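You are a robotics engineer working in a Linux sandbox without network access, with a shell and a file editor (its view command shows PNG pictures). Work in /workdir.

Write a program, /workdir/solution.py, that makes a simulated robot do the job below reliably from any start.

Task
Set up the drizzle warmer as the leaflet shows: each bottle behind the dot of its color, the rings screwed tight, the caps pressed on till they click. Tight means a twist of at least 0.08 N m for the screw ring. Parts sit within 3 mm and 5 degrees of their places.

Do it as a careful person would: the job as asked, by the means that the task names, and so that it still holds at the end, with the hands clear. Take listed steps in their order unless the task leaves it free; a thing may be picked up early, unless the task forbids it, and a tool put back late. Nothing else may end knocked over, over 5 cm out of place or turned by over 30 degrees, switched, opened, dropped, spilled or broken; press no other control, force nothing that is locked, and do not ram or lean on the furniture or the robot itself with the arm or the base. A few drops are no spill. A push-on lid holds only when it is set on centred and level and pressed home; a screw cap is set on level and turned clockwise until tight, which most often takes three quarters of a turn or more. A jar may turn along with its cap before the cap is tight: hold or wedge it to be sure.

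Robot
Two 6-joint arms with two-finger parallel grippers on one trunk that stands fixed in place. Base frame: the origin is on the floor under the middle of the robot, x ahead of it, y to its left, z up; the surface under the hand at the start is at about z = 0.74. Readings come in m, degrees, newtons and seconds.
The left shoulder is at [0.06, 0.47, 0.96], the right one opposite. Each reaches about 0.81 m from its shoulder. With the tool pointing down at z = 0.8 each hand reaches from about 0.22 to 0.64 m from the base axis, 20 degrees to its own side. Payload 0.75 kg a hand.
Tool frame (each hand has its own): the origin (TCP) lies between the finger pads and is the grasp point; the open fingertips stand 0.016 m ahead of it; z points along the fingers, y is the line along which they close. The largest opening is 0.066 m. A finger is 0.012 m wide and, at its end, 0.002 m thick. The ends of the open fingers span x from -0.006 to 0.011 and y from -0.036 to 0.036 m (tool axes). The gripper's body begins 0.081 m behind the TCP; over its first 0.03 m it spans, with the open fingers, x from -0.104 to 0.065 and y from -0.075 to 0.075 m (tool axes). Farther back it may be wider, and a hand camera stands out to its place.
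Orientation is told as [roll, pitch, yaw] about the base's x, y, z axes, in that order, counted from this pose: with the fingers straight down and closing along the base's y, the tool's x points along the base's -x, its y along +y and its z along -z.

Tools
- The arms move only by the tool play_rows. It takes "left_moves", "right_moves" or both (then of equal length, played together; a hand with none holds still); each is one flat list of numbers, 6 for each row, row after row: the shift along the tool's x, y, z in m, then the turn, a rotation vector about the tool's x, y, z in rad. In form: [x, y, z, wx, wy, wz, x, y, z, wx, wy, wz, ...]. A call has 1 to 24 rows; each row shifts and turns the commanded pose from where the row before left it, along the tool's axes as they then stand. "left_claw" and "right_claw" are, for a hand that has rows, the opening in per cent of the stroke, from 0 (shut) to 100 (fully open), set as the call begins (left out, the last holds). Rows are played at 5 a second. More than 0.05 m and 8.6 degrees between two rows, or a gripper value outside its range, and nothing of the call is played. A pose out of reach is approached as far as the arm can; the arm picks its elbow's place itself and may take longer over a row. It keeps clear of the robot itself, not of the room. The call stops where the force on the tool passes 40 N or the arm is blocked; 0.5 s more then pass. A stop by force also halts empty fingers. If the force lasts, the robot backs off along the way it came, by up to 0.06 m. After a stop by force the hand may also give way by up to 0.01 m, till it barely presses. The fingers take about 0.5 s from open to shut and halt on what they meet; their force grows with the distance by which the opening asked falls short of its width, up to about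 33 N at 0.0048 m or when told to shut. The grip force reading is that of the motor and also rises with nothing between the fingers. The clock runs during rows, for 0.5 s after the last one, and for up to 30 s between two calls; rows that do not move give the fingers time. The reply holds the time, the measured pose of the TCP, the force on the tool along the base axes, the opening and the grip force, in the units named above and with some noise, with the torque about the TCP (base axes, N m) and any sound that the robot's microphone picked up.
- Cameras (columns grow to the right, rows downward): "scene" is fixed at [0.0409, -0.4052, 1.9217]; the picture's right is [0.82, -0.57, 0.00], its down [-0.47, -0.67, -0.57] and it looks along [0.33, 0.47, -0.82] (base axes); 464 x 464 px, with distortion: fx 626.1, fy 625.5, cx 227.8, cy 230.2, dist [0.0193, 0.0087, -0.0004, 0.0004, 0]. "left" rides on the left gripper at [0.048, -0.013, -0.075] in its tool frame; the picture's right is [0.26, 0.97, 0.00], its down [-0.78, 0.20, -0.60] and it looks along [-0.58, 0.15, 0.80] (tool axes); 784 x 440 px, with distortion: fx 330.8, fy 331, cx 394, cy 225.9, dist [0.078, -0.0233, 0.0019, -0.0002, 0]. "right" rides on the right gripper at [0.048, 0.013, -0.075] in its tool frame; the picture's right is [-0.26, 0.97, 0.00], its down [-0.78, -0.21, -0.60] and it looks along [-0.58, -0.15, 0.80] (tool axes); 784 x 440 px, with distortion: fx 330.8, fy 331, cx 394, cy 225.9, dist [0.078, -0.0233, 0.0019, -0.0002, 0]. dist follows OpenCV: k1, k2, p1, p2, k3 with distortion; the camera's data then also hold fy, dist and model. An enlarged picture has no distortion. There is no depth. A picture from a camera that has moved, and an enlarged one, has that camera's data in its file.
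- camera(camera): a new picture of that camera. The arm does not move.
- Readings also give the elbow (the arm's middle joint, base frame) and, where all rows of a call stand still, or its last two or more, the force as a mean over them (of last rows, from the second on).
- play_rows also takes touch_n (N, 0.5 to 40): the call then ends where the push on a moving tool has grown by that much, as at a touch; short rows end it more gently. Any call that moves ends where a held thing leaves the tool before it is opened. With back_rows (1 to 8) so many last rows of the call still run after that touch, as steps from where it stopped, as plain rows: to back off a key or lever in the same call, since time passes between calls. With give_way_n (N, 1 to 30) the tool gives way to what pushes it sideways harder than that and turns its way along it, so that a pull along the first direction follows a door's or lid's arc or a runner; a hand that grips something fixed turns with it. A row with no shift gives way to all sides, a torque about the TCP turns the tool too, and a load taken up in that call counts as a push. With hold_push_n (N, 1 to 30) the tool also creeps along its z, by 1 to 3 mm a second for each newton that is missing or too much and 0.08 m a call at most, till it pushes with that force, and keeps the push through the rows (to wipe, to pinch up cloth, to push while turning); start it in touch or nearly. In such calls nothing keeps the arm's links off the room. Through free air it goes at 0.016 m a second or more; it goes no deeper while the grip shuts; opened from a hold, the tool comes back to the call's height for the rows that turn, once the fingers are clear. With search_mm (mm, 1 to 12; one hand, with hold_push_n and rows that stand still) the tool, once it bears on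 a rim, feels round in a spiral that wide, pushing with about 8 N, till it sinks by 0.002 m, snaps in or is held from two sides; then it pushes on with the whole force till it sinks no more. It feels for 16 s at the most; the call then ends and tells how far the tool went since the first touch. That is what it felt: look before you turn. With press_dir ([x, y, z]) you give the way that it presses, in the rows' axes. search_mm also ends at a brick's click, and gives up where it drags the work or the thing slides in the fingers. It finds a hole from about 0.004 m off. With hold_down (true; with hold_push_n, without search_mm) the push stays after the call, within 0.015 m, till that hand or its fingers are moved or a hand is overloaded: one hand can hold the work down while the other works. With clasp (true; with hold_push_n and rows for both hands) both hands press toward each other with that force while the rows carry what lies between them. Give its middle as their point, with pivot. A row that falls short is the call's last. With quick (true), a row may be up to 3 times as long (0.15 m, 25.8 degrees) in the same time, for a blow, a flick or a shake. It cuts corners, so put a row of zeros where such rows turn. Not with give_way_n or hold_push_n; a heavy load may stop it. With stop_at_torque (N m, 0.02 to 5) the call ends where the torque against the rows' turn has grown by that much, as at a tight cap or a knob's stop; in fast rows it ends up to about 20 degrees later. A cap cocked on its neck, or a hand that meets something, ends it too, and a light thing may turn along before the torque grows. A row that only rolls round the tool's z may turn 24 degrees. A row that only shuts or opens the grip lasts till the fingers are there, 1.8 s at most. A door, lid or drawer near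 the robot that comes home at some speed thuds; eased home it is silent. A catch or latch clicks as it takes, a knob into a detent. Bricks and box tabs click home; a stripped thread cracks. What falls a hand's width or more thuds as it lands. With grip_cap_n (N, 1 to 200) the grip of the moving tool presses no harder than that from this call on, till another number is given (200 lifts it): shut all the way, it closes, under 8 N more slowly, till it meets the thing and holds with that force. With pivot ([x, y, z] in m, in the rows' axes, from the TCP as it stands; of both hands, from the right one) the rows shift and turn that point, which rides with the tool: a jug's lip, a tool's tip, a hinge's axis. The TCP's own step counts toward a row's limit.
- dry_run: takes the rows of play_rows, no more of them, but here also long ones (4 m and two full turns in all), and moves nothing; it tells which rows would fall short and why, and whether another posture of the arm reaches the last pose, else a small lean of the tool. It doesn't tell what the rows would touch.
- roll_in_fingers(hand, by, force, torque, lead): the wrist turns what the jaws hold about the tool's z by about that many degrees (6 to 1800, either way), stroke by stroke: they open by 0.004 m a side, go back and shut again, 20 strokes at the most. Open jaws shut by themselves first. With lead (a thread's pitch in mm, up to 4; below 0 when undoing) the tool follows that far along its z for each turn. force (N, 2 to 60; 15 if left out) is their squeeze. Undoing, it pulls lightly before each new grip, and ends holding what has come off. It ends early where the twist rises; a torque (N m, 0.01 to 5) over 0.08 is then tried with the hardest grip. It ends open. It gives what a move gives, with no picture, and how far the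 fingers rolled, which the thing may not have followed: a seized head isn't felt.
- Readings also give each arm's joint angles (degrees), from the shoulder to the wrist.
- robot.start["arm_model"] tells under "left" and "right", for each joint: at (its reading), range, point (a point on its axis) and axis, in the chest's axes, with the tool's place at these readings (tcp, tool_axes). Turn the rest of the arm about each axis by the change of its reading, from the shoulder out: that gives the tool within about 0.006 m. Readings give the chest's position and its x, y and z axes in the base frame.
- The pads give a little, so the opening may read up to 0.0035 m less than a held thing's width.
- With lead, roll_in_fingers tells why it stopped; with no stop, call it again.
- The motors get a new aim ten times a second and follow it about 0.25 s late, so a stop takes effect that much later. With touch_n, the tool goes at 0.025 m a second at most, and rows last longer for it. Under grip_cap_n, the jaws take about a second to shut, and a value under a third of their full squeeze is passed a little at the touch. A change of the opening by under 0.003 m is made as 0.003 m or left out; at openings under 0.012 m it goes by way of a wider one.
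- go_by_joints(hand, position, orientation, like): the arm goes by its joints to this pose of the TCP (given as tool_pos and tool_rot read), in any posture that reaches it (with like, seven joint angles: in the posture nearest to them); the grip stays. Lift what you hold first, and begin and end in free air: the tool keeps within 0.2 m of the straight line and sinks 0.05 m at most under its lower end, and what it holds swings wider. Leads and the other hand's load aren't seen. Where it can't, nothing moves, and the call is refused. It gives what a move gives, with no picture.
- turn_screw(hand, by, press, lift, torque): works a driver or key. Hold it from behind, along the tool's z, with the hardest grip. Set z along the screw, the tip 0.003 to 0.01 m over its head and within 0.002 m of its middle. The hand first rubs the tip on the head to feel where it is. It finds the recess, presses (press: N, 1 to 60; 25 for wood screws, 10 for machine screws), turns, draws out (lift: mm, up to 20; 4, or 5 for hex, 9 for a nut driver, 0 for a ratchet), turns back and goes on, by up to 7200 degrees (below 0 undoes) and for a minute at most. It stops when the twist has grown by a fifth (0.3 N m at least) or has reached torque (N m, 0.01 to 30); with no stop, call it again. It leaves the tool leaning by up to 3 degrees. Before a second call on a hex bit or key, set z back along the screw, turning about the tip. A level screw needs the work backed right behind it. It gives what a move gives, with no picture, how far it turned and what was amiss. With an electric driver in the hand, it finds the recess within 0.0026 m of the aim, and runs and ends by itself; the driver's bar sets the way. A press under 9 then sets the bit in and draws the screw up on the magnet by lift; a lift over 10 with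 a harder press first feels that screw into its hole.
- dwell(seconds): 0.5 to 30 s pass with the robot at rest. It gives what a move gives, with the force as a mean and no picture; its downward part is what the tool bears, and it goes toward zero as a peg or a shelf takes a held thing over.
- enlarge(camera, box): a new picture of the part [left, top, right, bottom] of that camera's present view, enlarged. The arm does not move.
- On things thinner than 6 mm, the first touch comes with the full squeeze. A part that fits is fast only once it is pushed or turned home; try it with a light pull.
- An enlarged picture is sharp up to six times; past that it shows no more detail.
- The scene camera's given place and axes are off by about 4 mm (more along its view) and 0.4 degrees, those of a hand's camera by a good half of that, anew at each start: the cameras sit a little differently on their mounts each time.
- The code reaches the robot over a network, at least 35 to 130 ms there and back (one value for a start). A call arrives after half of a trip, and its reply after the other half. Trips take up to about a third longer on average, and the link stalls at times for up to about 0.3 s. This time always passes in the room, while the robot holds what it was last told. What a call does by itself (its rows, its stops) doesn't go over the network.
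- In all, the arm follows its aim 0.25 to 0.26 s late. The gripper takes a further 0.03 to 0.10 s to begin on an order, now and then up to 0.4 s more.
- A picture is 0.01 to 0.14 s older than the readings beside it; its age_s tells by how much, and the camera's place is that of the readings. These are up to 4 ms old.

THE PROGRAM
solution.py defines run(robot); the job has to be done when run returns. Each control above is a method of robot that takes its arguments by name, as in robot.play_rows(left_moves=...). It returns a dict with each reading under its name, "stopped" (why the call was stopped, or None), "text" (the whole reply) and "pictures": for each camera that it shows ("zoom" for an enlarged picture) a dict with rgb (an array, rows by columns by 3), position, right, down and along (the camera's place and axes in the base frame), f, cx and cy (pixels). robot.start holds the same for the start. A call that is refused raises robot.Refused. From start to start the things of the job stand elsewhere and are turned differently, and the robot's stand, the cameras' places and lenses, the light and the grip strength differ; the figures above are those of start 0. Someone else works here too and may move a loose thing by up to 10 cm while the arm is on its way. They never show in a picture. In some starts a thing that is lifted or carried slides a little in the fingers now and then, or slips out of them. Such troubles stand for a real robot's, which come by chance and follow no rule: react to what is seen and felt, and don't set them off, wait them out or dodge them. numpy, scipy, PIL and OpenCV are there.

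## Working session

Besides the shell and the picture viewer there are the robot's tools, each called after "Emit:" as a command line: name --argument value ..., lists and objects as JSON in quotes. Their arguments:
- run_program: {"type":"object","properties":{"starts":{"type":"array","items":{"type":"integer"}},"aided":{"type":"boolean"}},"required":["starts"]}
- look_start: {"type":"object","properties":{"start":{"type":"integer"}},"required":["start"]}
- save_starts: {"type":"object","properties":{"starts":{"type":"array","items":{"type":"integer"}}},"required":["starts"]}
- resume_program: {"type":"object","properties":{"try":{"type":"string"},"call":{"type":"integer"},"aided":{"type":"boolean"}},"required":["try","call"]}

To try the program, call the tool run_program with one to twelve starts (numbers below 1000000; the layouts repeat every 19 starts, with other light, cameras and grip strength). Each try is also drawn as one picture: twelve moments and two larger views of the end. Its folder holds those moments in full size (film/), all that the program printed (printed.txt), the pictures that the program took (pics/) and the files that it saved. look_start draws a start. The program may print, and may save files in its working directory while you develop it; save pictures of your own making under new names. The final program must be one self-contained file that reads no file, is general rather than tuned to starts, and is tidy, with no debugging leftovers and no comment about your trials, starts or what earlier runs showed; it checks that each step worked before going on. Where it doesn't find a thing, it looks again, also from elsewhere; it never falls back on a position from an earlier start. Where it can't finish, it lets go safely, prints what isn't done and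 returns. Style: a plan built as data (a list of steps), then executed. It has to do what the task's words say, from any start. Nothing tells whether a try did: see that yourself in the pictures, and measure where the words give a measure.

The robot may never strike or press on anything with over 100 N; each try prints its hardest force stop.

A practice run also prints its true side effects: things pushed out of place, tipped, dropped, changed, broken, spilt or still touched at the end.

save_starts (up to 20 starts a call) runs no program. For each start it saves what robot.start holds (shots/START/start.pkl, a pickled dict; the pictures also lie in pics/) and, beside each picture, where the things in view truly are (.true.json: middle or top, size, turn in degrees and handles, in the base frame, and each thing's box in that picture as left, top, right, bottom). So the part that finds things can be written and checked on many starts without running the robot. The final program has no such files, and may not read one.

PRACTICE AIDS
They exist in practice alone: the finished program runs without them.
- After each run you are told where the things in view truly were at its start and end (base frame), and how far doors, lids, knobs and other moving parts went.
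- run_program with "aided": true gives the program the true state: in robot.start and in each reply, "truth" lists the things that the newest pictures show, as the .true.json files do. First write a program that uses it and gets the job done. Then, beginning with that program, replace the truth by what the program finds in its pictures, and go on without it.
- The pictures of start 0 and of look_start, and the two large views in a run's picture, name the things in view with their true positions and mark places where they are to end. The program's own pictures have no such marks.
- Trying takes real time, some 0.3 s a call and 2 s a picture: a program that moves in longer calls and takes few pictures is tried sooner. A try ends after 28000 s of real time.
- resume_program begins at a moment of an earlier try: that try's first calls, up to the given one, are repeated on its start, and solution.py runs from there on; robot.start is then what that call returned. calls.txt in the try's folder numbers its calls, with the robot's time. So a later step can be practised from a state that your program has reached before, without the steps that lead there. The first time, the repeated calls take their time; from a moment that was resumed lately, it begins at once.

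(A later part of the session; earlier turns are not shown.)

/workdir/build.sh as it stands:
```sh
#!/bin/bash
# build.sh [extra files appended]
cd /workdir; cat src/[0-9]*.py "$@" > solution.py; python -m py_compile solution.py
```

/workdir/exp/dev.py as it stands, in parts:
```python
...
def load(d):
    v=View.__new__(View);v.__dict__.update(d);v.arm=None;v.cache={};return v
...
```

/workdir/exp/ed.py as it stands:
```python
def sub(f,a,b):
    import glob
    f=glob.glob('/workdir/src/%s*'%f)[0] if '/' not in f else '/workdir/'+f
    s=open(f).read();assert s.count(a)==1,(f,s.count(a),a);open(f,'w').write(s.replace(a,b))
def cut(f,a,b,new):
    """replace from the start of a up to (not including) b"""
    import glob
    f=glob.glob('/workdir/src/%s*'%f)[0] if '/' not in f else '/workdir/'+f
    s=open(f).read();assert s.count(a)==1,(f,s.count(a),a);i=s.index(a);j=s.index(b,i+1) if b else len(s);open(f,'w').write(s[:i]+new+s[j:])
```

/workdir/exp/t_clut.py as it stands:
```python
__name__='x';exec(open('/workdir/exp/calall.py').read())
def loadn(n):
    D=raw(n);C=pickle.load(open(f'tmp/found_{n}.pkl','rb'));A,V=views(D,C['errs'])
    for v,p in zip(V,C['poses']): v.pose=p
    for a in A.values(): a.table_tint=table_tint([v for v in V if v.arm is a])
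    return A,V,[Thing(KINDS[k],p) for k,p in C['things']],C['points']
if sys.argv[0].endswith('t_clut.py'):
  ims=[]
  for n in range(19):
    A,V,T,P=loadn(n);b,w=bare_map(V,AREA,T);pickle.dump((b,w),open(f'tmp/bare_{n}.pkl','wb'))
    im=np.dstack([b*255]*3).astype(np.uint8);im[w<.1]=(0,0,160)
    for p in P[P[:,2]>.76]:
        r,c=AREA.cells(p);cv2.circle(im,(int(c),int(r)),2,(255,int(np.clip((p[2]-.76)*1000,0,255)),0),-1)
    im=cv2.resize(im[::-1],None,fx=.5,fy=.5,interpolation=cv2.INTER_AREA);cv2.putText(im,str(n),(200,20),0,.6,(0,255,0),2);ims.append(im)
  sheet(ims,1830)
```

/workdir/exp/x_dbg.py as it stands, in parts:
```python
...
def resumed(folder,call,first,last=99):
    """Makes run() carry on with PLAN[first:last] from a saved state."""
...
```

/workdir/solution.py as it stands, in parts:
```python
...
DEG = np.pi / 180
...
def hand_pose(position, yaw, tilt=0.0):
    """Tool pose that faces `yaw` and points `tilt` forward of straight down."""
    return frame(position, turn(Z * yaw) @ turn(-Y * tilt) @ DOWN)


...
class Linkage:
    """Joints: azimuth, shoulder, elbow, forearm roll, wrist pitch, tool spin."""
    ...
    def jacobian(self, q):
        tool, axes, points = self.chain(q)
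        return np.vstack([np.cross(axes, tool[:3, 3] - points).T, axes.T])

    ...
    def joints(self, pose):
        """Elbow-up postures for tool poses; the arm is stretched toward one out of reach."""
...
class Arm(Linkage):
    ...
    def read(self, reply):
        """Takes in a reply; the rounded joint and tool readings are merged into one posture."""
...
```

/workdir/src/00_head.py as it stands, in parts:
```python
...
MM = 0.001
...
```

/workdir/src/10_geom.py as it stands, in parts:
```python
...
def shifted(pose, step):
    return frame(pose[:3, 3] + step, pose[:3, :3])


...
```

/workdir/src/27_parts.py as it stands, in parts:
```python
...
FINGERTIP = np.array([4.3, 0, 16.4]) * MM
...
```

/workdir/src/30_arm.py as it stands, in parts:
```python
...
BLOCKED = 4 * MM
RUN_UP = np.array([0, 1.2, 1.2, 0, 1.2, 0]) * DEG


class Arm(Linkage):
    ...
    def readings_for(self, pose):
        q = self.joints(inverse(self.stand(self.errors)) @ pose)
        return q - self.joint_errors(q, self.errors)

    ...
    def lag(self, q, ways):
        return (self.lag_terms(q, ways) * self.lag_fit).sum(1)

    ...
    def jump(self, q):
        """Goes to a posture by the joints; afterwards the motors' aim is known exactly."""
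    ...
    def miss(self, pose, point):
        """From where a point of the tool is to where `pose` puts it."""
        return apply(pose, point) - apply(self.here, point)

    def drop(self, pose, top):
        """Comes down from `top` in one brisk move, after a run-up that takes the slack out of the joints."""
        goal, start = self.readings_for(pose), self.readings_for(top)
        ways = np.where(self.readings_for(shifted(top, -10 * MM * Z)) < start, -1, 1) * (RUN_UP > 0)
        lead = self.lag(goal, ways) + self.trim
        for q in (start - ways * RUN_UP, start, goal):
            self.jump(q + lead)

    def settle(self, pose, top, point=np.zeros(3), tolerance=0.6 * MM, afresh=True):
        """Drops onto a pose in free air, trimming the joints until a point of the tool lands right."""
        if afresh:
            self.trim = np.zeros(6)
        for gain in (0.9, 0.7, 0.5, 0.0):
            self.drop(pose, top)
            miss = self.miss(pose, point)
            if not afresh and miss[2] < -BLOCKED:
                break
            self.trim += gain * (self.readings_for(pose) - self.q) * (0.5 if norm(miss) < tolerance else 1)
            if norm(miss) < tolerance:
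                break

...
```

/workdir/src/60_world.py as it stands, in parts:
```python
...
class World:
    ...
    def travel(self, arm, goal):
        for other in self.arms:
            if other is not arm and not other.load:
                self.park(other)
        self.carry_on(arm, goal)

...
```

```bash
cd /workdir && cat runs/038_start10/printed.txt | head -40; python - <<'E'
import pickle,numpy as np
np.set_printoptions(precision=2,suppress=True,linewidth=200,floatmode='fixed',sign=' ')
log,lf=pickle.load(open('runs/038_start10/log.pkl','rb'))
D=np.pi/180
print(lf/D)
for l in log:
    if l['ip']==0:
        print(l['iv'],l['k'],'ways',l['ways'],'g',l['g'],'miss',l['miss']*1e3)
        for aim,q in l['rec']: print('     aim',(aim-l['goal'])/D,' q',(q-l['goal'])/D,' lag',(aim-q)[[1,2,4]]/D)
E
```

```text
0 0 [-0.2  0.3 -3.1] [ 0.0 -0.5 -3.5] [-0.2 -0.5 -2.8] [-0.2 -0.6 -1.4] [ 0.1 -0.8  1.7]
0 1 [ -0.2   0.9 -14.1] [ 0.3  0.0  2.3] [ 0.6 -0.4  3.9] [ 0.1 -0.5  4.3] [-0.1 -0.3  3.7]
0 2 [-0.9 -0.0 -4.3] [ 0.2 -0.1 -3.1] [ 0.4 -0.3 -0.4] [ 0.1 -0.7  0.0] [ 0.6 -0.0  3.4]
1 0 [-0.6 -0.9  0.5] [-0.4 -0.1  1.5] [ 0.3 -0.4  3.9] [-0.2  0.5  0.7] [ 0.2  0.5 -0.3]
1 1 [-0.4 -1.0  0.6] [-0.6 -0.3 -0.0] [-0.6 -0.1 -0.0] [ 0.2  0.5 -0.4] [ 0.6  0.6 -0.5]
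1 2 [-0.0 -1.3  0.1] [-0.2  0.3  0.4] [-0.1  0.4  0.2] [-0.1  1.3 -0.0] [ 0.4  0.8  0.1]
2 0 [ 0.3 -0.1 -0.2] [ 0.9 -1.6  2.9] [ 0.6 -1.0  1.2] [-0.3  0.3 -1.1] [-0.4  0.3 -0.3]
2 1 [-0.2 -0.8 -0.1] [-0.8  0.1 -0.6] [-0.8  0.1 -0.2] [-0.7  0.2  0.2] [-0.5 -0.1  0.1]
2 2 [-0.3 -0.0 -0.3] [ 0.1 -0.7  0.5] [-0.6 -0.3 -0.1] [ 0.1  0.1 -0.1] [ 0.1 -0.5  0.1]
3 0 [ 0.9  0.3  0.1] [-0.2 -0.2 -0.1] [-0.5  0.3  0.1] [-0.9 -0.9 -0.2] [-1.0 -0.6 -0.4]
3 1 [ 0.2  0.4 -0.2] [ 0.3 -0.2  0.2] [-0.1 -0.3  0.2] [ 0.2  0.4  0.4] [-0.0 -0.2 -0.2]
3 2 [-0.2  0.2  0.6] [ 0.6 -0.4 -0.7] [ 0.3 -0.1 -0.7] [ 0.3  0.1 -0.2] [ 0.0 -0.2 -0.7]
4 0 [ 0.0 -0.4 -0.4] [ 0.1  0.6  0.1] [-0.1  0.4 -0.2] [ 0.2  0.1  0.4] [-0.1  0.4  0.4]
4 1 [ 0.2 -0.6 -0.4] [-0.2  0.3 -0.1] [-0.7  1.0  0.0] [ 0.3  0.3  0.1] [ 0.3  0.6 -0.1]
4 2 [ 0.2 -0.6 -0.4] [ 0.0  0.3  0.0] [-0.1  0.4 -0.4] [-0.2 -0.1  0.5] [-0.2 -0.2  0.2]
5 0 [ 1.3  0.2  1.3] [-0.1  0.1 -0.5] [-0.4  0.2 -1.1] [-0.5  0.0  0.2] [-0.2 -1.0 -0.1]
5 1 [ 0.9  0.6  0.3] [-0.1 -0.2  0.4] [ 0.0 -0.7  0.3] [-0.6 -0.3  0.1] [-0.8 -0.6 -0.5]
5 2 [ 1.3 -0.5  1.8] [-1.1 -0.2 -1.1] [-1.4 -0.6 -0.5] [-0.6 -0.5 -0.4] [-0.6  0.1 -0.3]
calls 799 clock 787.6 real 151
[[ 0.00  0.00  0.17  0.00]
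 [-0.19 -0.10  0.28  0.06]
 [ 0.05 -0.08  0.11  0.06]
 [ 0.00  0.00  0.10  0.00]
 [-0.14 -0.02  0.25  0.01]
 [ 0.00  0.00  0.15  0.00]]
0 0 ways [ 0 -1  1  0 -1  0] g [ 0.00 11.68  5.11 -0.02  0.13  0.00] miss [-0.17  0.26 -3.09]
     aim [-0.01 -0.83 -3.89  0.00  3.25  0.01]  q [ 0.00 -0.49 -2.89  0.12  3.47 -0.18]  lag [-0.34 -1.00 -0.23]
     aim [-0.01 -2.03 -2.69  0.00  2.05  0.01]  q [ 0.01 -0.40 -2.75  0.02  2.29  0.21]  lag [-1.63  0.06 -0.25]
     aim [ 0.00 -2.36  0.01  0.00 -0.33  0.00]  q [-0.00 -0.34  0.06 -0.02 -0.11  0.18]  lag [-2.02 -0.05 -0.22]
0 1 ways [ 0 -1  1  0 -1  0] g [ 0.00 11.68  5.11 -0.02  0.13  0.00] miss [ 0.01 -0.47 -3.51]
     aim [-0.00 -0.53 -3.94  0.02  3.34 -0.16]  q [ 0.03 -0.45 -2.11 -0.04  2.34 -0.07]  lag [-0.07 -1.84  1.01]
     aim [-0.00 -1.73 -2.74  0.02  2.14 -0.16]  q [ 0.02 -0.28 -2.62  0.01  2.50 -0.08]  lag [-1.45 -0.12 -0.35]
     aim [ 0.00 -2.05 -0.04  0.02 -0.23 -0.16]  q [ 0.03 -0.21 -0.29  0.01  0.35 -0.09]  lag [-1.85  0.24 -0.59]
0 2 ways [ 0 -1  1  0 -1  0] g [ 0.00 11.68  5.11 -0.02  0.13  0.00] miss [-0.20 -0.49 -2.81]
     aim [-0.00 -0.53 -3.94  0.02  3.34 -0.16]  q [ 0.02 -0.30 -2.75  0.01  2.90 -0.08]  lag [-0.23 -1.19  0.44]
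     aim [-0.00 -1.73 -2.74  0.02  2.14 -0.16]  q [ 0.02 -0.27 -2.54  0.05  2.38 -0.08]  lag [-1.46 -0.21 -0.24]
     aim [ 0.00 -2.05 -0.04  0.02 -0.23 -0.16]  q [ 0.03 -0.18 -0.20  0.06  0.23 -0.05]  lag [-1.87  0.15 -0.46]
0 3 ways [ 0 -1  1  0 -1  0] g [ 0.00 11.68  5.11 -0.02  0.13  0.00] miss [-0.18 -0.61 -1.42]
     aim [-0.01 -0.45 -3.86 -0.01  3.24 -0.14]  q [ 0.02 -0.26 -2.62  0.06  2.78 -0.08]  lag [-0.19 -1.24  0.46]
     aim [-0.01 -1.65 -2.66 -0.01  2.04 -0.14]  q [-0.01 -0.14 -2.47  0.10  2.25 -0.10]  lag [-1.51 -0.19 -0.21]
     aim [-0.01 -1.97  0.05 -0.01 -0.34 -0.14]  q [ 0.02 -0.10 -0.09  0.11  0.15 -0.06]  lag [-1.87  0.13 -0.48]
0 4 ways [ 0 -1  1  0 -1  0] g [ 0.00 11.67  5.12 -0.02  0.13  0.00] miss [ 0.10 -0.81  1.73]
     aim [-0.02 -0.31 -5.83 -0.01  5.07 -0.13]  q [-0.00 -0.04 -4.72  0.11  4.71 -0.08]  lag [-0.27 -1.11  0.36]
     aim [-0.02 -1.51 -4.63 -0.01  3.87 -0.13]  q [ 0.00  0.04 -4.70  0.10  4.33 -0.08]  lag [-1.55  0.08 -0.46]
     aim [-0.01 -1.97  0.05 -0.01 -0.34 -0.14]  q [ 0.02  0.23 -0.12  0.11  0.23 -0.07]  lag [-2.20  0.16 -0.57]
1 0 ways [ 0 -1  1  0 -1  0] g [ 0.00 11.68  5.11 -0.02  0.13  0.00] miss [ -0.15   0.91 -14.05]
     aim [-0.01 -1.84 -4.89  0.00  3.25  0.01]  q [-0.08 -1.78 -3.43  0.13  3.19 -0.08]  lag [-0.06 -1.46  0.05]
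     aim [-0.01 -2.03 -2.69  0.00  2.05  0.01]  q [-0.09 -1.49 -2.53  0.03  2.20 -0.09]  lag [-0.54 -0.16 -0.16]
     aim [ 0.00 -2.36  0.01  0.00 -0.33  0.00]  q [-0.08 -1.37 -0.07  0.03 -0.06 -0.11]  lag [-0.98  0.08 -0.27]
1 1 ways [ 0 -1  1  0 -1  0] g [ 0.00 11.68  5.11 -0.02  0.13  0.00] miss [ 0.29  0.04  2.33]
     aim [ 0.07 -0.60 -4.83 -0.03  3.30  0.11]  q [-0.07  0.05 -4.51  0.05  3.58 -0.07]  lag [-0.66 -0.32 -0.28]
     aim [ 0.07 -0.80 -2.63 -0.03  2.10  0.11]  q [-0.09  0.25 -2.45  0.11  2.17 -0.09]  lag [-1.04 -0.19 -0.07]
     aim [ 0.07 -1.12  0.07 -0.03 -0.28  0.10]  q [-0.06  0.32 -0.16  0.12  0.18 -0.10]  lag [-1.44  0.23 -0.45]
1 2 ways [ 0 -1  1  0 -1  0] g [ 0.00 11.68  5.11 -0.02  0.13  0.00] miss [ 0.57 -0.43  3.90]
     aim [ 0.07 -0.60 -4.83 -0.03  3.30  0.11]  q [-0.07  0.15 -3.38  0.05  2.65  0.02]  lag [-0.75 -1.45  0.65]
     aim [ 0.07 -0.80 -2.63 -0.03  2.10  0.11]  q [-0.02  0.19 -2.79 -0.11  2.56  0.10]  lag [-0.99  0.16 -0.46]
     aim [ 0.07 -1.12  0.07 -0.03 -0.28  0.10]  q [ 0.04  0.32  0.13 -0.09  0.04  0.11]  lag [-1.44 -0.06 -0.32]
1 3 ways [ 0 -1  1  0 -1  0] g [ 0.00 11.68  5.11 -0.02  0.13  0.00] miss [ 0.15 -0.53  4.31]
     aim [ 0.05 -0.75 -4.89  0.01  3.28  0.06]  q [ 0.04  0.08 -4.85  0.04  3.82  0.14]  lag [-0.82 -0.04 -0.54]
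     aim [ 0.05 -0.94 -2.69  0.01  2.08  0.06]  q [ 0.04  0.23 -1.94 -0.05  1.78  0.12]  lag [-1.17 -0.75  0.30]
     aim [ 0.06 -1.27  0.01  0.01 -0.30  0.05]  q [ 0.05  0.31  0.23 -0.04 -0.12  0.11]  lag [-1.58 -0.22 -0.18]
1 4 ways [ 0 -1  1  0 -1  0] g [ 0.00 11.67  5.12 -0.02  0.13  0.00] miss [-0.07 -0.28  3.71]
     aim [ 0.05 -0.61 -6.86  0.01  5.11  0.06]  q [ 0.00  0.26 -6.34  0.13  5.20  0.12]  lag [-0.87 -0.52 -0.09]
     aim [ 0.05 -0.80 -4.66  0.01  3.91  0.06]  q [ 0.05  0.36 -4.88 -0.05  4.28  0.15]  lag [-1.17  0.22 -0.37]
     aim [ 0.06 -1.26  0.01  0.01 -0.30  0.05]  q [ 0.05  0.44 -0.13 -0.05  0.09  0.10]  lag [-1.71  0.14 -0.39]
2 0 ways [ 0 -1  1  0 -1  0] g [ 0.00 11.68  5.11 -0.02  0.13  0.00] miss [-0.88 -0.05 -4.27]
     aim [-0.01 -1.40 -5.69  0.00  3.55  0.01]  q [-0.01 -0.77 -5.29  0.01  3.93  0.12]  lag [-0.63 -0.41 -0.38]
     aim [-0.01 -2.03 -2.69  0.00  2.05  0.01]  q [ 0.02 -0.38 -2.72  0.03  2.30  0.12]  lag [-1.65  0.03 -0.25]
     aim [ 0.00 -2.36  0.01  0.00 -0.33  0.00]  q [ 0.04 -0.31 -0.22  0.04  0.04  0.10]  lag [-2.05  0.23 -0.37]
2 1 ways [ 0 -1  1  0 -1  0] g [ 0.00 11.68  5.11 -0.02  0.13  0.00] miss [ 0.18 -0.15 -3.11]
     aim [-0.04 -1.12 -5.49 -0.04  3.51 -0.09]  q [ 0.01 -0.49 -4.17  0.02  3.08  0.12]  lag [-0.63 -1.33  0.43]
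     aim [-0.04 -1.76 -2.49 -0.04  2.01 -0.09]  q [ 0.02 -0.42 -2.76 -0.06  2.47  0.12]  lag [-1.34  0.27 -0.46]
     aim [-0.04 -2.08  0.21 -0.04 -0.37 -0.09]  q [ 0.02 -0.34  0.04 -0.06  0.05  0.10]  lag [-1.74  0.17 -0.42]
2 2 ways [ 0 -1  1  0 -1  0] g [ 0.00 11.68  5.11 -0.02  0.13  0.00] miss [ 0.42 -0.28 -0.43]
     aim [-0.04 -1.12 -5.49 -0.04  3.51 -0.09]  q [ 0.01 -0.40 -5.16 -0.08  3.69  0.13]  lag [-0.72 -0.33 -0.18]
     aim [-0.04 -1.76 -2.49 -0.04  2.01 -0.09]  q [ 0.01 -0.29 -2.26 -0.01  1.98  0.11]  lag [-1.47 -0.23  0.03]
     aim [-0.04 -2.08  0.21 -0.04 -0.37 -0.09]  q [-0.00 -0.22  0.32 -0.01 -0.14  0.08]  lag [-1.87 -0.11 -0.23]
2 3 ways [ 0 -1  1  0 -1  0] g [ 0.00 11.68  5.11 -0.02  0.13  0.00] miss [ 0.14 -0.71  0.05]
     aim [-0.04 -1.03 -5.64 -0.03  3.57 -0.12]  q [-0.00 -0.24 -5.39  0.02  3.93  0.12]  lag [-0.79 -0.25 -0.36]
     aim [-0.04 -1.66 -2.64 -0.03  2.07 -0.12]  q [ 0.03 -0.10 -2.74  0.04  2.50  0.12]  lag [-1.56  0.10 -0.43]
     aim [-0.04 -1.99  0.06 -0.03 -0.31 -0.13]  q [ 0.03 -0.04  0.08  0.05  0.07  0.10]  lag [-1.94 -0.02 -0.38]
2 4 ways [ 0 -1  1  0 -1  0] g [ 0.00 11.67  5.12 -0.02  0.13  0.00] miss [ 0.60 -0.04  3.42]
     aim [-0.05 -0.89 -7.61 -0.03  5.41 -0.12]  q [ 0.01  0.02 -7.63  0.07  5.87  0.13]  lag [-0.91  0.02 -0.46]
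     aim [-0.05 -1.52 -4.61 -0.03  3.91 -0.12]  q [ 0.01  0.23 -4.55 -0.06  4.03  0.12]  lag [-1.75 -0.06 -0.12]
     aim [-0.04 -1.98  0.06 -0.03 -0.31 -0.13]  q [ 0.01  0.18  0.31 -0.10 -0.19  0.13]  lag [-2.16 -0.24 -0.12]
```

```bash
cd /workdir && cat exp/ed.py && cat exp/plan_all.sh exp/t_plan.py && cat exp/t_all.py exp/t_find.py
```

```text
def sub(f,a,b):
    import glob
    f=glob.glob('/workdir/src/%s*'%f)[0] if '/' not in f else '/workdir/'+f
    s=open(f).read();assert s.count(a)==1,(f,s.count(a),a);open(f,'w').write(s.replace(a,b))
def cut(f,a,b,new):
    """replace from the start of a up to (not including) b"""
    import glob
    f=glob.glob('/workdir/src/%s*'%f)[0] if '/' not in f else '/workdir/'+f
    s=open(f).read();assert s.count(a)==1,(f,s.count(a),a);i=s.index(a);j=s.index(b,i+1) if b else len(s);open(f,'w').write(s[:i]+new+s[j:])
export OMP_NUM_THREADS=1 OPENBLAS_NUM_THREADS=1; (python exp/t_plan.py 0 1 2 3 4 5 6 7 8 9 > tmp/c0.txt 2>&1 &  python exp/t_plan.py 10 11 12 13 14 15 16 17 18 > tmp/c1.txt 2>&1; wait); cat tmp/c0.txt tmp/c1.txt | sed -E 's/ [bnrc]:L\+[0-9]+=[0-3]\.[0-9]//g; s/ [nrc]:R\+[0-9]+=[4-8]\.[0-9]>L\+[0-9]+=[0-3]\.[0-9]//g; s/ wall.*lin:/ lin:/'
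exec(open('/workdir/exp/t_clut.py').read())
def world(n):
    A,V,T,P=loadn(n);W=World.__new__(World);W.arms=list(A.values());W.things=T;import os
    if not os.path.exists(f'tmp/stand_{n}.pkl'):
        f=Search(V,Grid((.3,.3),(.75,.75),1.25*MM)).find(KINDS['stand'],T,2);print('stand',[round(t.support,2) for t in f]);pickle.dump(f[0].pose,open(f'tmp/stand_{n}.pkl','wb'))
    T.append(Thing(KINDS['stand'],pickle.load(open(f'tmp/stand_{n}.pkl','rb'))));W.map_clutter(V,P)
    for a in W.arms: a.parked=True
    return W,V
LEVEL=dict(nozzle=.102,ring=.0988,cap=.1267)
def show(m,t0):
    tl=lambda T:np.arccos(-T[2,2])/DEG
    return '%s%+.0f%s%s=%.1f'%(m.arm.side[0].upper(),m.hold.pitch/DEG,'/%+.0f'%(m.hold.grip.lean/DEG) if m.hold.grip.lean else '' ,'*' if m.hold.grip.cost else '',m.cost)
if sys.argv[0].endswith('t_plan.py'):
  for n in map(int,sys.argv[1:]):
    W,V=world(n);W.match_colours(V);Wp=W.all('warmer')[0].pose;t0=time.time()
    print(n,'wall %.3f'%W.wall,end=' ')
    def do(name,things,seat,rise,bear=()):
        out=[]
        for hop in range(5):
            m=W.best_move(things,seat,rise,bear);out.append(show(m,t0))
            if not np.isfinite(m.cost): m.thing.pose=seat;break
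            m.thing.pose=m.target
            if m.station is None: break
            if m.target[2,2]>.9: m.thing.pose=flat(*m.target[:2,3],TABLE,yaw_of(m.target))
            things=[m.thing]
        m.thing.placed=True;print(name+':'+'>'.join(out),end=' ');return m.thing
    do('lin',W.all('liner'),Wp@flat(0,0,.028),.04);do('cov',W.all('cover'),Wp@flat(0,0,.0535),.03,W.all('liner'))
    B=[Wp@flat(x*MM,0,.02) for x in SLOT_X]
    later=[Thing(KINDS[k],b@flat(0,0,z)) for b in B for k,z in(('bottle',0),('ring',.093),('cap',.1267))]
    for t in W.things:
        if t.kind.name in('nozzle','ring','cap','thermometer'):
            m=W.clearing_move(t,later)
            if m: print('CLEAR',t.kind.name[:3],show(m,0),end=' ');t.pose=m.target
    st=[[do('b',[b for b in W.all('bottle') if b.slot==k],B[k],.06)] for k in range(4)]
    for name,z in LEVEL.items():
        pass
        for k in range(4): st[k].append(do(name[0],[t for t in W.all(name) if not t.placed],B[k]@flat(0,0,z),.045,st[k]))
    do('th',W.all('thermometer'),Wp@flat(.135,0,.02),.045);print('t%.0f'%(time.time()-t0),flush=True)
# offline: detection on saved surveys -> tmp/found_N.pkl
__name__='x';src=open('/workdir/exp/t_find.py').read();exec(src[:src.index('for n in map')])
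for n in map(int,sys.argv[1:]):
    D=raw(n);C=pickle.load(open(f'tmp/cal_{n}.pkl','rb'));A,V=views(D,C['errs']);T=truths(D);t0=time.time()
    for v,p in zip(V,C['poses']): v.pose=p
    for a in A.values(): a.table_tint=table_tint([v for v in V if v.arm is a]);a.sight_fingers([v for v in V if v.arm is a][:8])
    g=AREA;S=Search(V,g);known=[];out=[]
    for k in KINDS.values():
        if k.name=='cap':
            P2,S2=landmark_tracks([t for t in known if len(t.kind.marks)],V);S2[:,1]+=len(C['P']);P=np.vstack([C['P'],P2]);z=[TABLE+m[2] for t in known for m in t.kind.marks]
            m=adjust_bundle(list(A.values()),V,P,np.vstack([C['S'],S2]),z,3)
            for t in known: t.pose=Fit(t.kind.shape,flat(*t.pose[:2,3],TABLE,yaw_of(t.pose)),best_views(V,t.middle,6),on_table(t.pose,t.kind.shape,3,1)).pose
            good=np.bincount(C['S'][:,1].astype(int),m[:len(C['S'])]>1.5)==0
            S=Search(V,g);taken=np.any([g.under(t,.012) for t in known],0);S.rule_out(g.grown(g.grown((S.bare<.3)&~taken,-.028),.036))
        F=S.find(k,known,k.count,k.rests[:2 if k.name=='cap' else 1]);known+=F[:k.count]
        out.append(k.name[:3]+' '+' '.join(('|' if i==k.count else '')+'%s:%d'%(err(t,T),t.dbg[0]*100) for i,t in enumerate(F)))
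    print(n,*out,'t%.0f'%(time.time()-t0),rigid(known,T),flush=True)
    pickle.dump(dict(errs={h:a.errors for h,a in A.items()},poses=[v.pose for v in V],points=P[:len(good)][good],things=[(t.kind.name,t.pose) for t in known]),open(f'tmp/found_{n}.pkl','wb'))
__name__='x';exec(open('/workdir/exp/calall.py').read())
NAMES={'warmer':'drizzle warmer','cover':'warmer cover','liner':'warmer liner','bottle':'bottle','ring':'screw ring','cap':'tip cap','thermometer':'candy thermometer','nozzle':'piping nozzle'}
def pair(t,T):
    c=[u for u in T if NAMES[t.kind.name] in u['name']]
    m=apply(t.pose,[0,-.0135,.025]) if t.kind.name=='warmer' else t.middle
    u=min(c,key=lambda u:norm(u['centre']-m)) if c else None
    return m,(u if u and norm(u['centre']-m)<.009 else None)
def err(t,T):
    m,u=pair(t,T)
    return 'X' if u is None else '%.0f'%(norm((u['centre']-m)[:2])/MM)+('!' if abs(u['tilt']-lean_of(t.pose)/DEG)>20 else '')
def rigid(things,T):
    p=[(m,np.array(u['centre'])) for m,u in(pair(t,T) for t in things) if u];a=np.array([x[0][:2] for x in p]);b=np.array([x[1][:2] for x in p]);c=a-a.mean(0)
    J=np.vstack([np.c_[np.ones(len(a)),0*c[:,0],-c[:,1],c[:,0]],np.c_[0*c[:,0],np.ones(len(a)),c[:,0],c[:,1]]]);r=(a-b).T.ravel();x=np.linalg.lstsq(J,r)[0]
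    return 'off %s yaw %.2f scale %.1f rms %.2f'%(x[:2]/MM,x[2]/DEG,x[3]*1000,np.std(r-J@x)/MM)
for n in map(int,sys.argv[1:]):
    D=raw(n);C=pickle.load(open(f'tmp/cal_{n}.pkl','rb'));A,V=views(D,C['errs']);T=truths(D);t0=time.time()
    for v,p in zip(V,C['poses']): v.pose=p
    for a in A.values(): a.table_tint=table_tint([v for v in V if v.arm is a]);a.sight_fingers([v for v in V if v.arm is a][:8])
    g=Grid((.16,-.36),(.8,.8),1.25*MM);S=Search(V,g);known=[];out=[]
    for k in KINDS.values():
        if k.name=='cap':
            r0=rigid(known,T);P2,S2=landmark_tracks([t for t in known if t.kind.marks],V);S2[:,1]+=len(C['P']);P=np.vstack([C['P'],P2]);z=P2[:,2]*0+[TABLE+m[2]*MM for t in known for m in t.kind.marks]
            m=adjust_bundle(list(A.values()),V,P,np.vstack([C['S'],S2]),z,3)
            for t in known: t.pose=Fit(t.kind.shape,flat(*t.pose[:2,3],TABLE,yaw_of(t.pose)),best_views(V,t.middle,6),on_table(t.pose,t.kind.shape,3,1)).pose
            info='   %s -> %s dz %.2f n %d med %.2f'%(r0,rigid(known,T),np.std(P[-len(z):,2]-z)/MM,len(S2),np.median(m[-len(S2):]))
            info+='\n   '+' '.join(str(a.errors[16:]/np.r_[[MM]*3,[DEG]*3]) for a in A.values())
            S=Search(V,g);taken=np.any([g.under(t,.012) for t in known],0);S.rule_out(g.grown(g.grown((S.bare<.3)&~taken,-.028),.036))
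        F=S.find(k,known,k.count,k.rests[:2 if k.name=='cap' else 1]);known+=F[:k.count]
        if k.name in('cap','thermometer','nozzle'): out.append(k.name[:3]+' '+' '.join(('|' if i==k.count else '')+'%s:%d/%d'%(err(t,T),t.dbg[0]*100,t.dbg[1]*100) for i,t in enumerate(F)))
    print(n,*out,'t%.0f'%(time.time()-t0));print(info,flush=True)
```

```bash
cd /workdir && ./build.sh && python - <<'E'
exec(open('solution.py').read())
np.set_printoptions(precision=2,suppress=True,linewidth=200,floatmode='fixed',sign=' ')
L=Linkage([.06,.47,.96])
for p,yaw,t in [((.51,.118,.96),-38,7),((.51,.118,.88),-38,7),((.51,.118,.88),-38,0),((.53,.285,.96),-21,0),((.53,.285,.88),-21,0),((.53,.285,.80),-21,0),((.337,-.094,.80),-65,15),((.29,.02,.80),-63,0),((.35,.46,.83),0,0),((.45,-.03,.81),-52,22),((.56,.08,.88),-38,25),((.25,.46,.76),0,0),((.25,.46,.76),0,-40),((.4,.2,.76),60,40)]:
    q=L.joints(hand_pose(p,yaw*DEG,t*DEG));J=L.jacobian(q)
    sink,nod=np.linalg.solve(J,np.array([[0,0,-1,0,0,0],[0,0,0,*J[3:,1]]]).T).T
    print(p,t,'q',q[[1,2,4]]/DEG,'sink/10mm',sink[[1,2,4]]*.01/DEG,'share %.2f'%(-sink[1]*J[2,1]),'nod',nod[[1,2,4]],'lever',J[2,[1,2,4]])
E
```

```text
(0.51, 0.118, 0.96) 7 q [ 42.81  43.64  86.55] sink/10mm [-0.22  2.31 -2.09] share -0.22 nod [ 1.22 -2.30  2.09] lever [-0.57 -0.32 -0.02]
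(0.51, 0.118, 0.88) 7 q [ 44.27  56.29  72.43] sink/10mm [ 0.49  1.04 -1.53] share 0.48 nod [ 0.88 -1.71  1.83] lever [-0.57 -0.32 -0.02]
(0.51, 0.118, 0.88) 0 q [ 51.56  42.30  86.14] sink/10mm [ 0.24  1.45 -1.69] share 0.24 nod [ 1.26 -2.41  2.15] lever [-0.57 -0.30  0.00]
(0.53, 0.285, 0.96) 0 q [ 31.17  63.83  85.00] sink/10mm [ 0.21  1.57 -1.78] share 0.18 nod [ 0.82 -1.38  1.57] lever [-0.51 -0.30  0.00]
(0.53, 0.285, 0.88) 0 q [ 34.73  73.31  71.96] sink/10mm [ 0.66  0.85 -1.50] share 0.58 nod [ 0.70 -1.24  1.54] lever [-0.51 -0.29  0.00]
(0.53, 0.285, 0.8) 0 q [ 41.39  77.73  60.88] sink/10mm [ 0.99  0.27 -1.26] share 0.88 nod [ 0.62 -1.20  1.58] lever [-0.51 -0.26  0.00]
(0.337, -0.094, 0.8) 15 q [ 58.12  46.35  60.53] sink/10mm [ 0.81  0.36 -1.17] share 0.89 nod [ 0.99 -2.14  2.15] lever [-0.63 -0.34 -0.05]
(0.29, 0.02, 0.8) 0 q [ 41.44  77.64  60.92] sink/10mm [ 0.99  0.27 -1.26] share 0.88 nod [ 0.62 -1.20  1.58] lever [-0.51 -0.26 -0.00]
(0.35, 0.46, 0.83) 0 q [   5.75  132.22   42.03] sink/10mm [ 1.62  0.51 -2.13] share 0.82 nod [ 0.51 -0.74  1.23] lever [-0.29 -0.20  0.00]
(0.45, -0.03, 0.81) 22 q [ 53.07  55.90  49.04] sink/10mm [ 0.87  0.31 -1.18] share 0.96 nod [ 0.70 -1.65  1.94] lever [-0.63 -0.36 -0.07]
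(0.56, 0.08, 0.88) 25 q [ 45.89  56.63  52.48] sink/10mm [ 0.57  0.89 -1.46] share 0.63 nod [ 0.73 -1.65  1.93] lever [-0.63 -0.38 -0.08]
(0.25, 0.46, 0.76) 0 q [   8.83  154.64   16.53] sink/10mm [ 3.01 -0.00 -3.01] share 1.00 nod [ 0.31 -0.69  1.38] lever [-0.19 -0.09  0.00]
(0.25, 0.46, 0.76) -40 q [  30.15  127.03   62.81] sink/10mm [ 1.92 -0.33 -1.59] share 0.64 nod [ 0.64 -0.66  1.02] lever [-0.19  0.01  0.13]
(0.4, 0.2, 0.76) 40 q [ 46.22  88.63  69.26] sink/10mm [ 1.35 -0.30 -0.82] share 0.99 nod [ 0.49 -0.83  1.05] lever [-0.42 -0.16  0.09]
```

```bash
cd /workdir && python - <<'E'
exec(open('exp/ed.py').read())
sub('30','RUN_UP = np.array([0, 1.2, 1.2, 0, 1.2, 0]) * DEG\n','RUN_UP = np.array([0, 1.6, 2.2, 0, 1.2, 0]) * DEG\nRUN_UP_HEIGHT, SHOULDER_SHARE = 10 * MM, 0.75\n')
cut('30','    def drop(self, pose, top):','    def settle(','''    def drop(self, pose, top):
        """Comes down from `top` in one brisk move, after a run-up that takes the slack out of the joints.

        The tool nods a little about what it holds, so that the shoulder, which sticks most, keeps moving.
        """
        goal, start = self.readings_for(pose), self.readings_for(top)
        slope = self.jacobian(start)
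        lever = top[:3, :3] @ (self.load.hold[:3, 3] if self.load else FINGERTIP)
        sink, nod = np.linalg.solve(slope, np.c_[np.r_[-Z, 0, 0, 0], np.r_[np.cross(lever, slope[3:, 1]), slope[3:, 1]]]).T
        nod *= max(-SHOULDER_SHARE / slope[2, 1] - sink[1], 0) / max(nod[1], 0.5)
        start -= nod * min(top[2, 3] - pose[2, 3], 25 * MM)
        ways = np.where(sink + nod < 0, -1, 1) * (RUN_UP > 0)
        back = -ways * RUN_UP
        back[1] += min((RUN_UP_HEIGHT - slope[2] @ back) / slope[2, 1], 0)
        lead = self.lag(goal, ways) + self.trim
        for q in (start + back, start, goal):
            self.jump(q + lead)

''')
E
cat > exp/x_r.py <<'E'
def test(job):
    w=job.world;a=w.arms[0]
    poses=[hand_pose((.51,.118,.96),-38*DEG,7*DEG),hand_pose((.51,.118,.93),-38*DEG,0*DEG),hand_pose((.53,.285,.93),-21*DEG,0),hand_pose((.53,.285,.93),80*DEG,0),hand_pose((.337,-.094,.80),-65*DEG,15*DEG),hand_pose((.29,.02,.80),-63*DEG,0),hand_pose((.35,.46,.83),0,0),hand_pose((.45,-.03,.81),-52*DEG,22*DEG)]
    for ip,pose in enumerate(poses):
        for iv in range(2):
            w.travel(a,shifted(pose,np.array([-.015,.01,.04])))
            top=shifted(pose,Z*11*MM);a.trim=np.zeros(6);out=[]
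            for k in range(4):
                p=pose if k<3 else shifted(pose,-Z*9*MM)
                a.drop(p,top)
                if k<3: a.trim+=(.9,.5,.35)[k]*(a.readings_for(p)-a.q)
                out.append(a.miss(p,FINGERTIP)/MM)
            print(ip,iv,*out)
resumed('031_start10',508,test)
E
./build.sh exp/x_dbg.py exp/x_r.py
```

```text
(no output)
```

Emit:
resume_program --try "031_start10" --call 508

```text
start 10: the program ran to its end; ended at 729 s after 217 calls; force stops 0; side effects: none; picture: runs/039_start10/film.png
truly, at the start (base frame, m): drizzle warmer middle [0.506, 0.204, 0.765], turned -97.0 degrees; warmer liner middle [0.385, 0.156, 0.763], turned -91.0 degrees; warmer cover middle [0.272, 0.163, 0.746], turned -96.0 degrees; pink candy bottle middle [0.394, 0.387, 0.795], turned -83.0 degrees; piping nozzle middle [0.543, 0.015, 0.756], turned -164.0 degrees; white candy bottle middle [0.385, 0.326, 0.795], turned -104.0 degrees; piping nozzle middle [0.464, -0.212, 0.756], turned -166.0 degrees; chocolate bottle middle [0.476, 0.496, 0.795], turned -85.0 degrees; piping nozzle middle [0.331, -0.027, 0.756], turned 95.0 degrees; blue candy bottle middle [0.322, 0.479, 0.795], turned 30.0 degrees; piping nozzle middle [0.395, -0.033, 0.756], turned 66.0 degrees; candy thermometer middle [0.295, 0.345, 0.749], turned 170.0 degrees; screw ring middle [0.261, -0.107, 0.747], turned -89.0 degrees; tip cap middle [0.397, -0.222, 0.749], turned -99.0 degrees; screw ring middle [0.337, -0.095, 0.747], turned -96.0 degrees; tip cap middle [0.414, -0.106, 0.749], turned -102.0 degrees
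truly, at the end (base frame, m): drizzle warmer middle [0.506, 0.205, 0.765], turned -97.0 degrees; warmer liner middle [0.52, 0.202, 0.779], turned -97.0 degrees; warmer cover middle [0.52, 0.201, 0.8], turned -97.0 degrees; pink candy bottle middle [0.53, 0.285, 0.815], turned -97.0 degrees; piping nozzle middle [0.51, 0.117, 0.878], turned -96.0 degrees; white candy bottle middle [0.523, 0.23, 0.815], turned -97.0 degrees; piping nozzle middle [0.517, 0.173, 0.878], turned -134.0 degrees; chocolate bottle middle [0.517, 0.174, 0.815], turned -97.0 degrees; piping nozzle middle [0.53, 0.285, 0.878], turned 135.0 degrees; blue candy bottle middle [0.51, 0.118, 0.815], turned -10.0 degrees; piping nozzle middle [0.523, 0.23, 0.878], turned 90.0 degrees; screw ring middle [0.261, -0.107, 0.747], turned -89.0 degrees; tip cap middle [0.397, -0.222, 0.749], turned -99.0 degrees; tip cap middle [0.414, -0.106, 0.749], turned -102.0 degrees; tip cap middle [0.343, -0.159, 0.749], turned -81.0 degrees; screw ring middle [0.449, -0.04, 0.747], turned -110.0 degrees
0 0 [-0.1  0.0  0.5] [ 0.1 -0.5  0.4] [ 0.1 -0.2  1.3] [-0.0 -0.2 -0.1]
    drop miss [ 1.0 -0.5  4.1]
0 1 [-0.2 -0.1  0.3] [ 1.0 -0.5  4.1] [-0.6  0.4 -1.8] [-0.0 -0.1 -1.3]
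    drop miss [ 1.0 -0.2  4.3]
1 0 [ 1.0 -0.2  4.3] [ 0.7  0.5  0.1] [-0.0  0.4  0.4] [ 0.3 -0.8  0.0]
    drop miss [ 0.4 -1.2  3.9]
1 1 [ 0.4 -1.2  3.9] [ 0.2 -0.3  1.0] [-0.3  0.2  0.3] [-0.1  0.2 -2.7]
2 0 [-0.3 -0.7  0.4] [-0.2  0.1  0.4] [ 0.2  0.1  0.5] [ 0.5  0.1 -0.8]
2 1 [-0.6 -1.2  0.1] [ 0.3  0.1  1.2] [ 0.1  0.5  0.1] [ 0.9  0.3 -0.3]
3 0 [-0.3 -0.6  0.2] [ 0.1 -0.5  0.3] [ 0.1  0.1 -0.1] [-0.5  0.4 -0.5]
3 1 [-0.1 -0.7  1.7] [-0.1 -0.0 -0.8] [ 0.1  0.1 -1.1] [-0.2  0.2 -0.0]
4 0 [-0.1 -0.5  1.6] [-0.7  0.1 -0.2] [ 0.2  0.1  0.3] [ 0.3 -0.3  0.1]
4 1 [ 0.4  0.1  1.1] [-0.3  0.2  0.2] [-0.8 -0.8  0.0] [-0.2 -0.3 -0.1]
5 0 [ 0.1 -1.1  1.8] [-1.1  0.6 -0.5] [-0.4  0.5 -0.5] [-0.4  0.3 -0.8]
5 1 [-0.3 -0.5  0.9] [-0.3  0.1  0.0] [ 0.7  0.0  0.4] [-0.2  0.1 -0.4]
6 0 [-0.6 -0.3 -0.3] [ 0.3  0.6  0.1] [-0.7  0.0  0.4] [-0.6  0.4 -0.2]
6 1 [-1.2 -0.2 -0.4] [ 0.7  0.7 -0.1] [-0.1 -0.3 -0.2] [ 0.3  0.2 -0.2]
7 0 [ 0.9  0.4  1.3] [ 0.2  0.1 -0.0] [ 0.2 -0.2 -0.0] [-0.9 -0.3  1.0]
7 1 [-0.2 -0.5  1.6] [ 0.6  0.6 -0.0] [ 0.7  0.6  0.3] [ 0.6  0.0  0.1]
calls 725 clock 728.6 real 103
```

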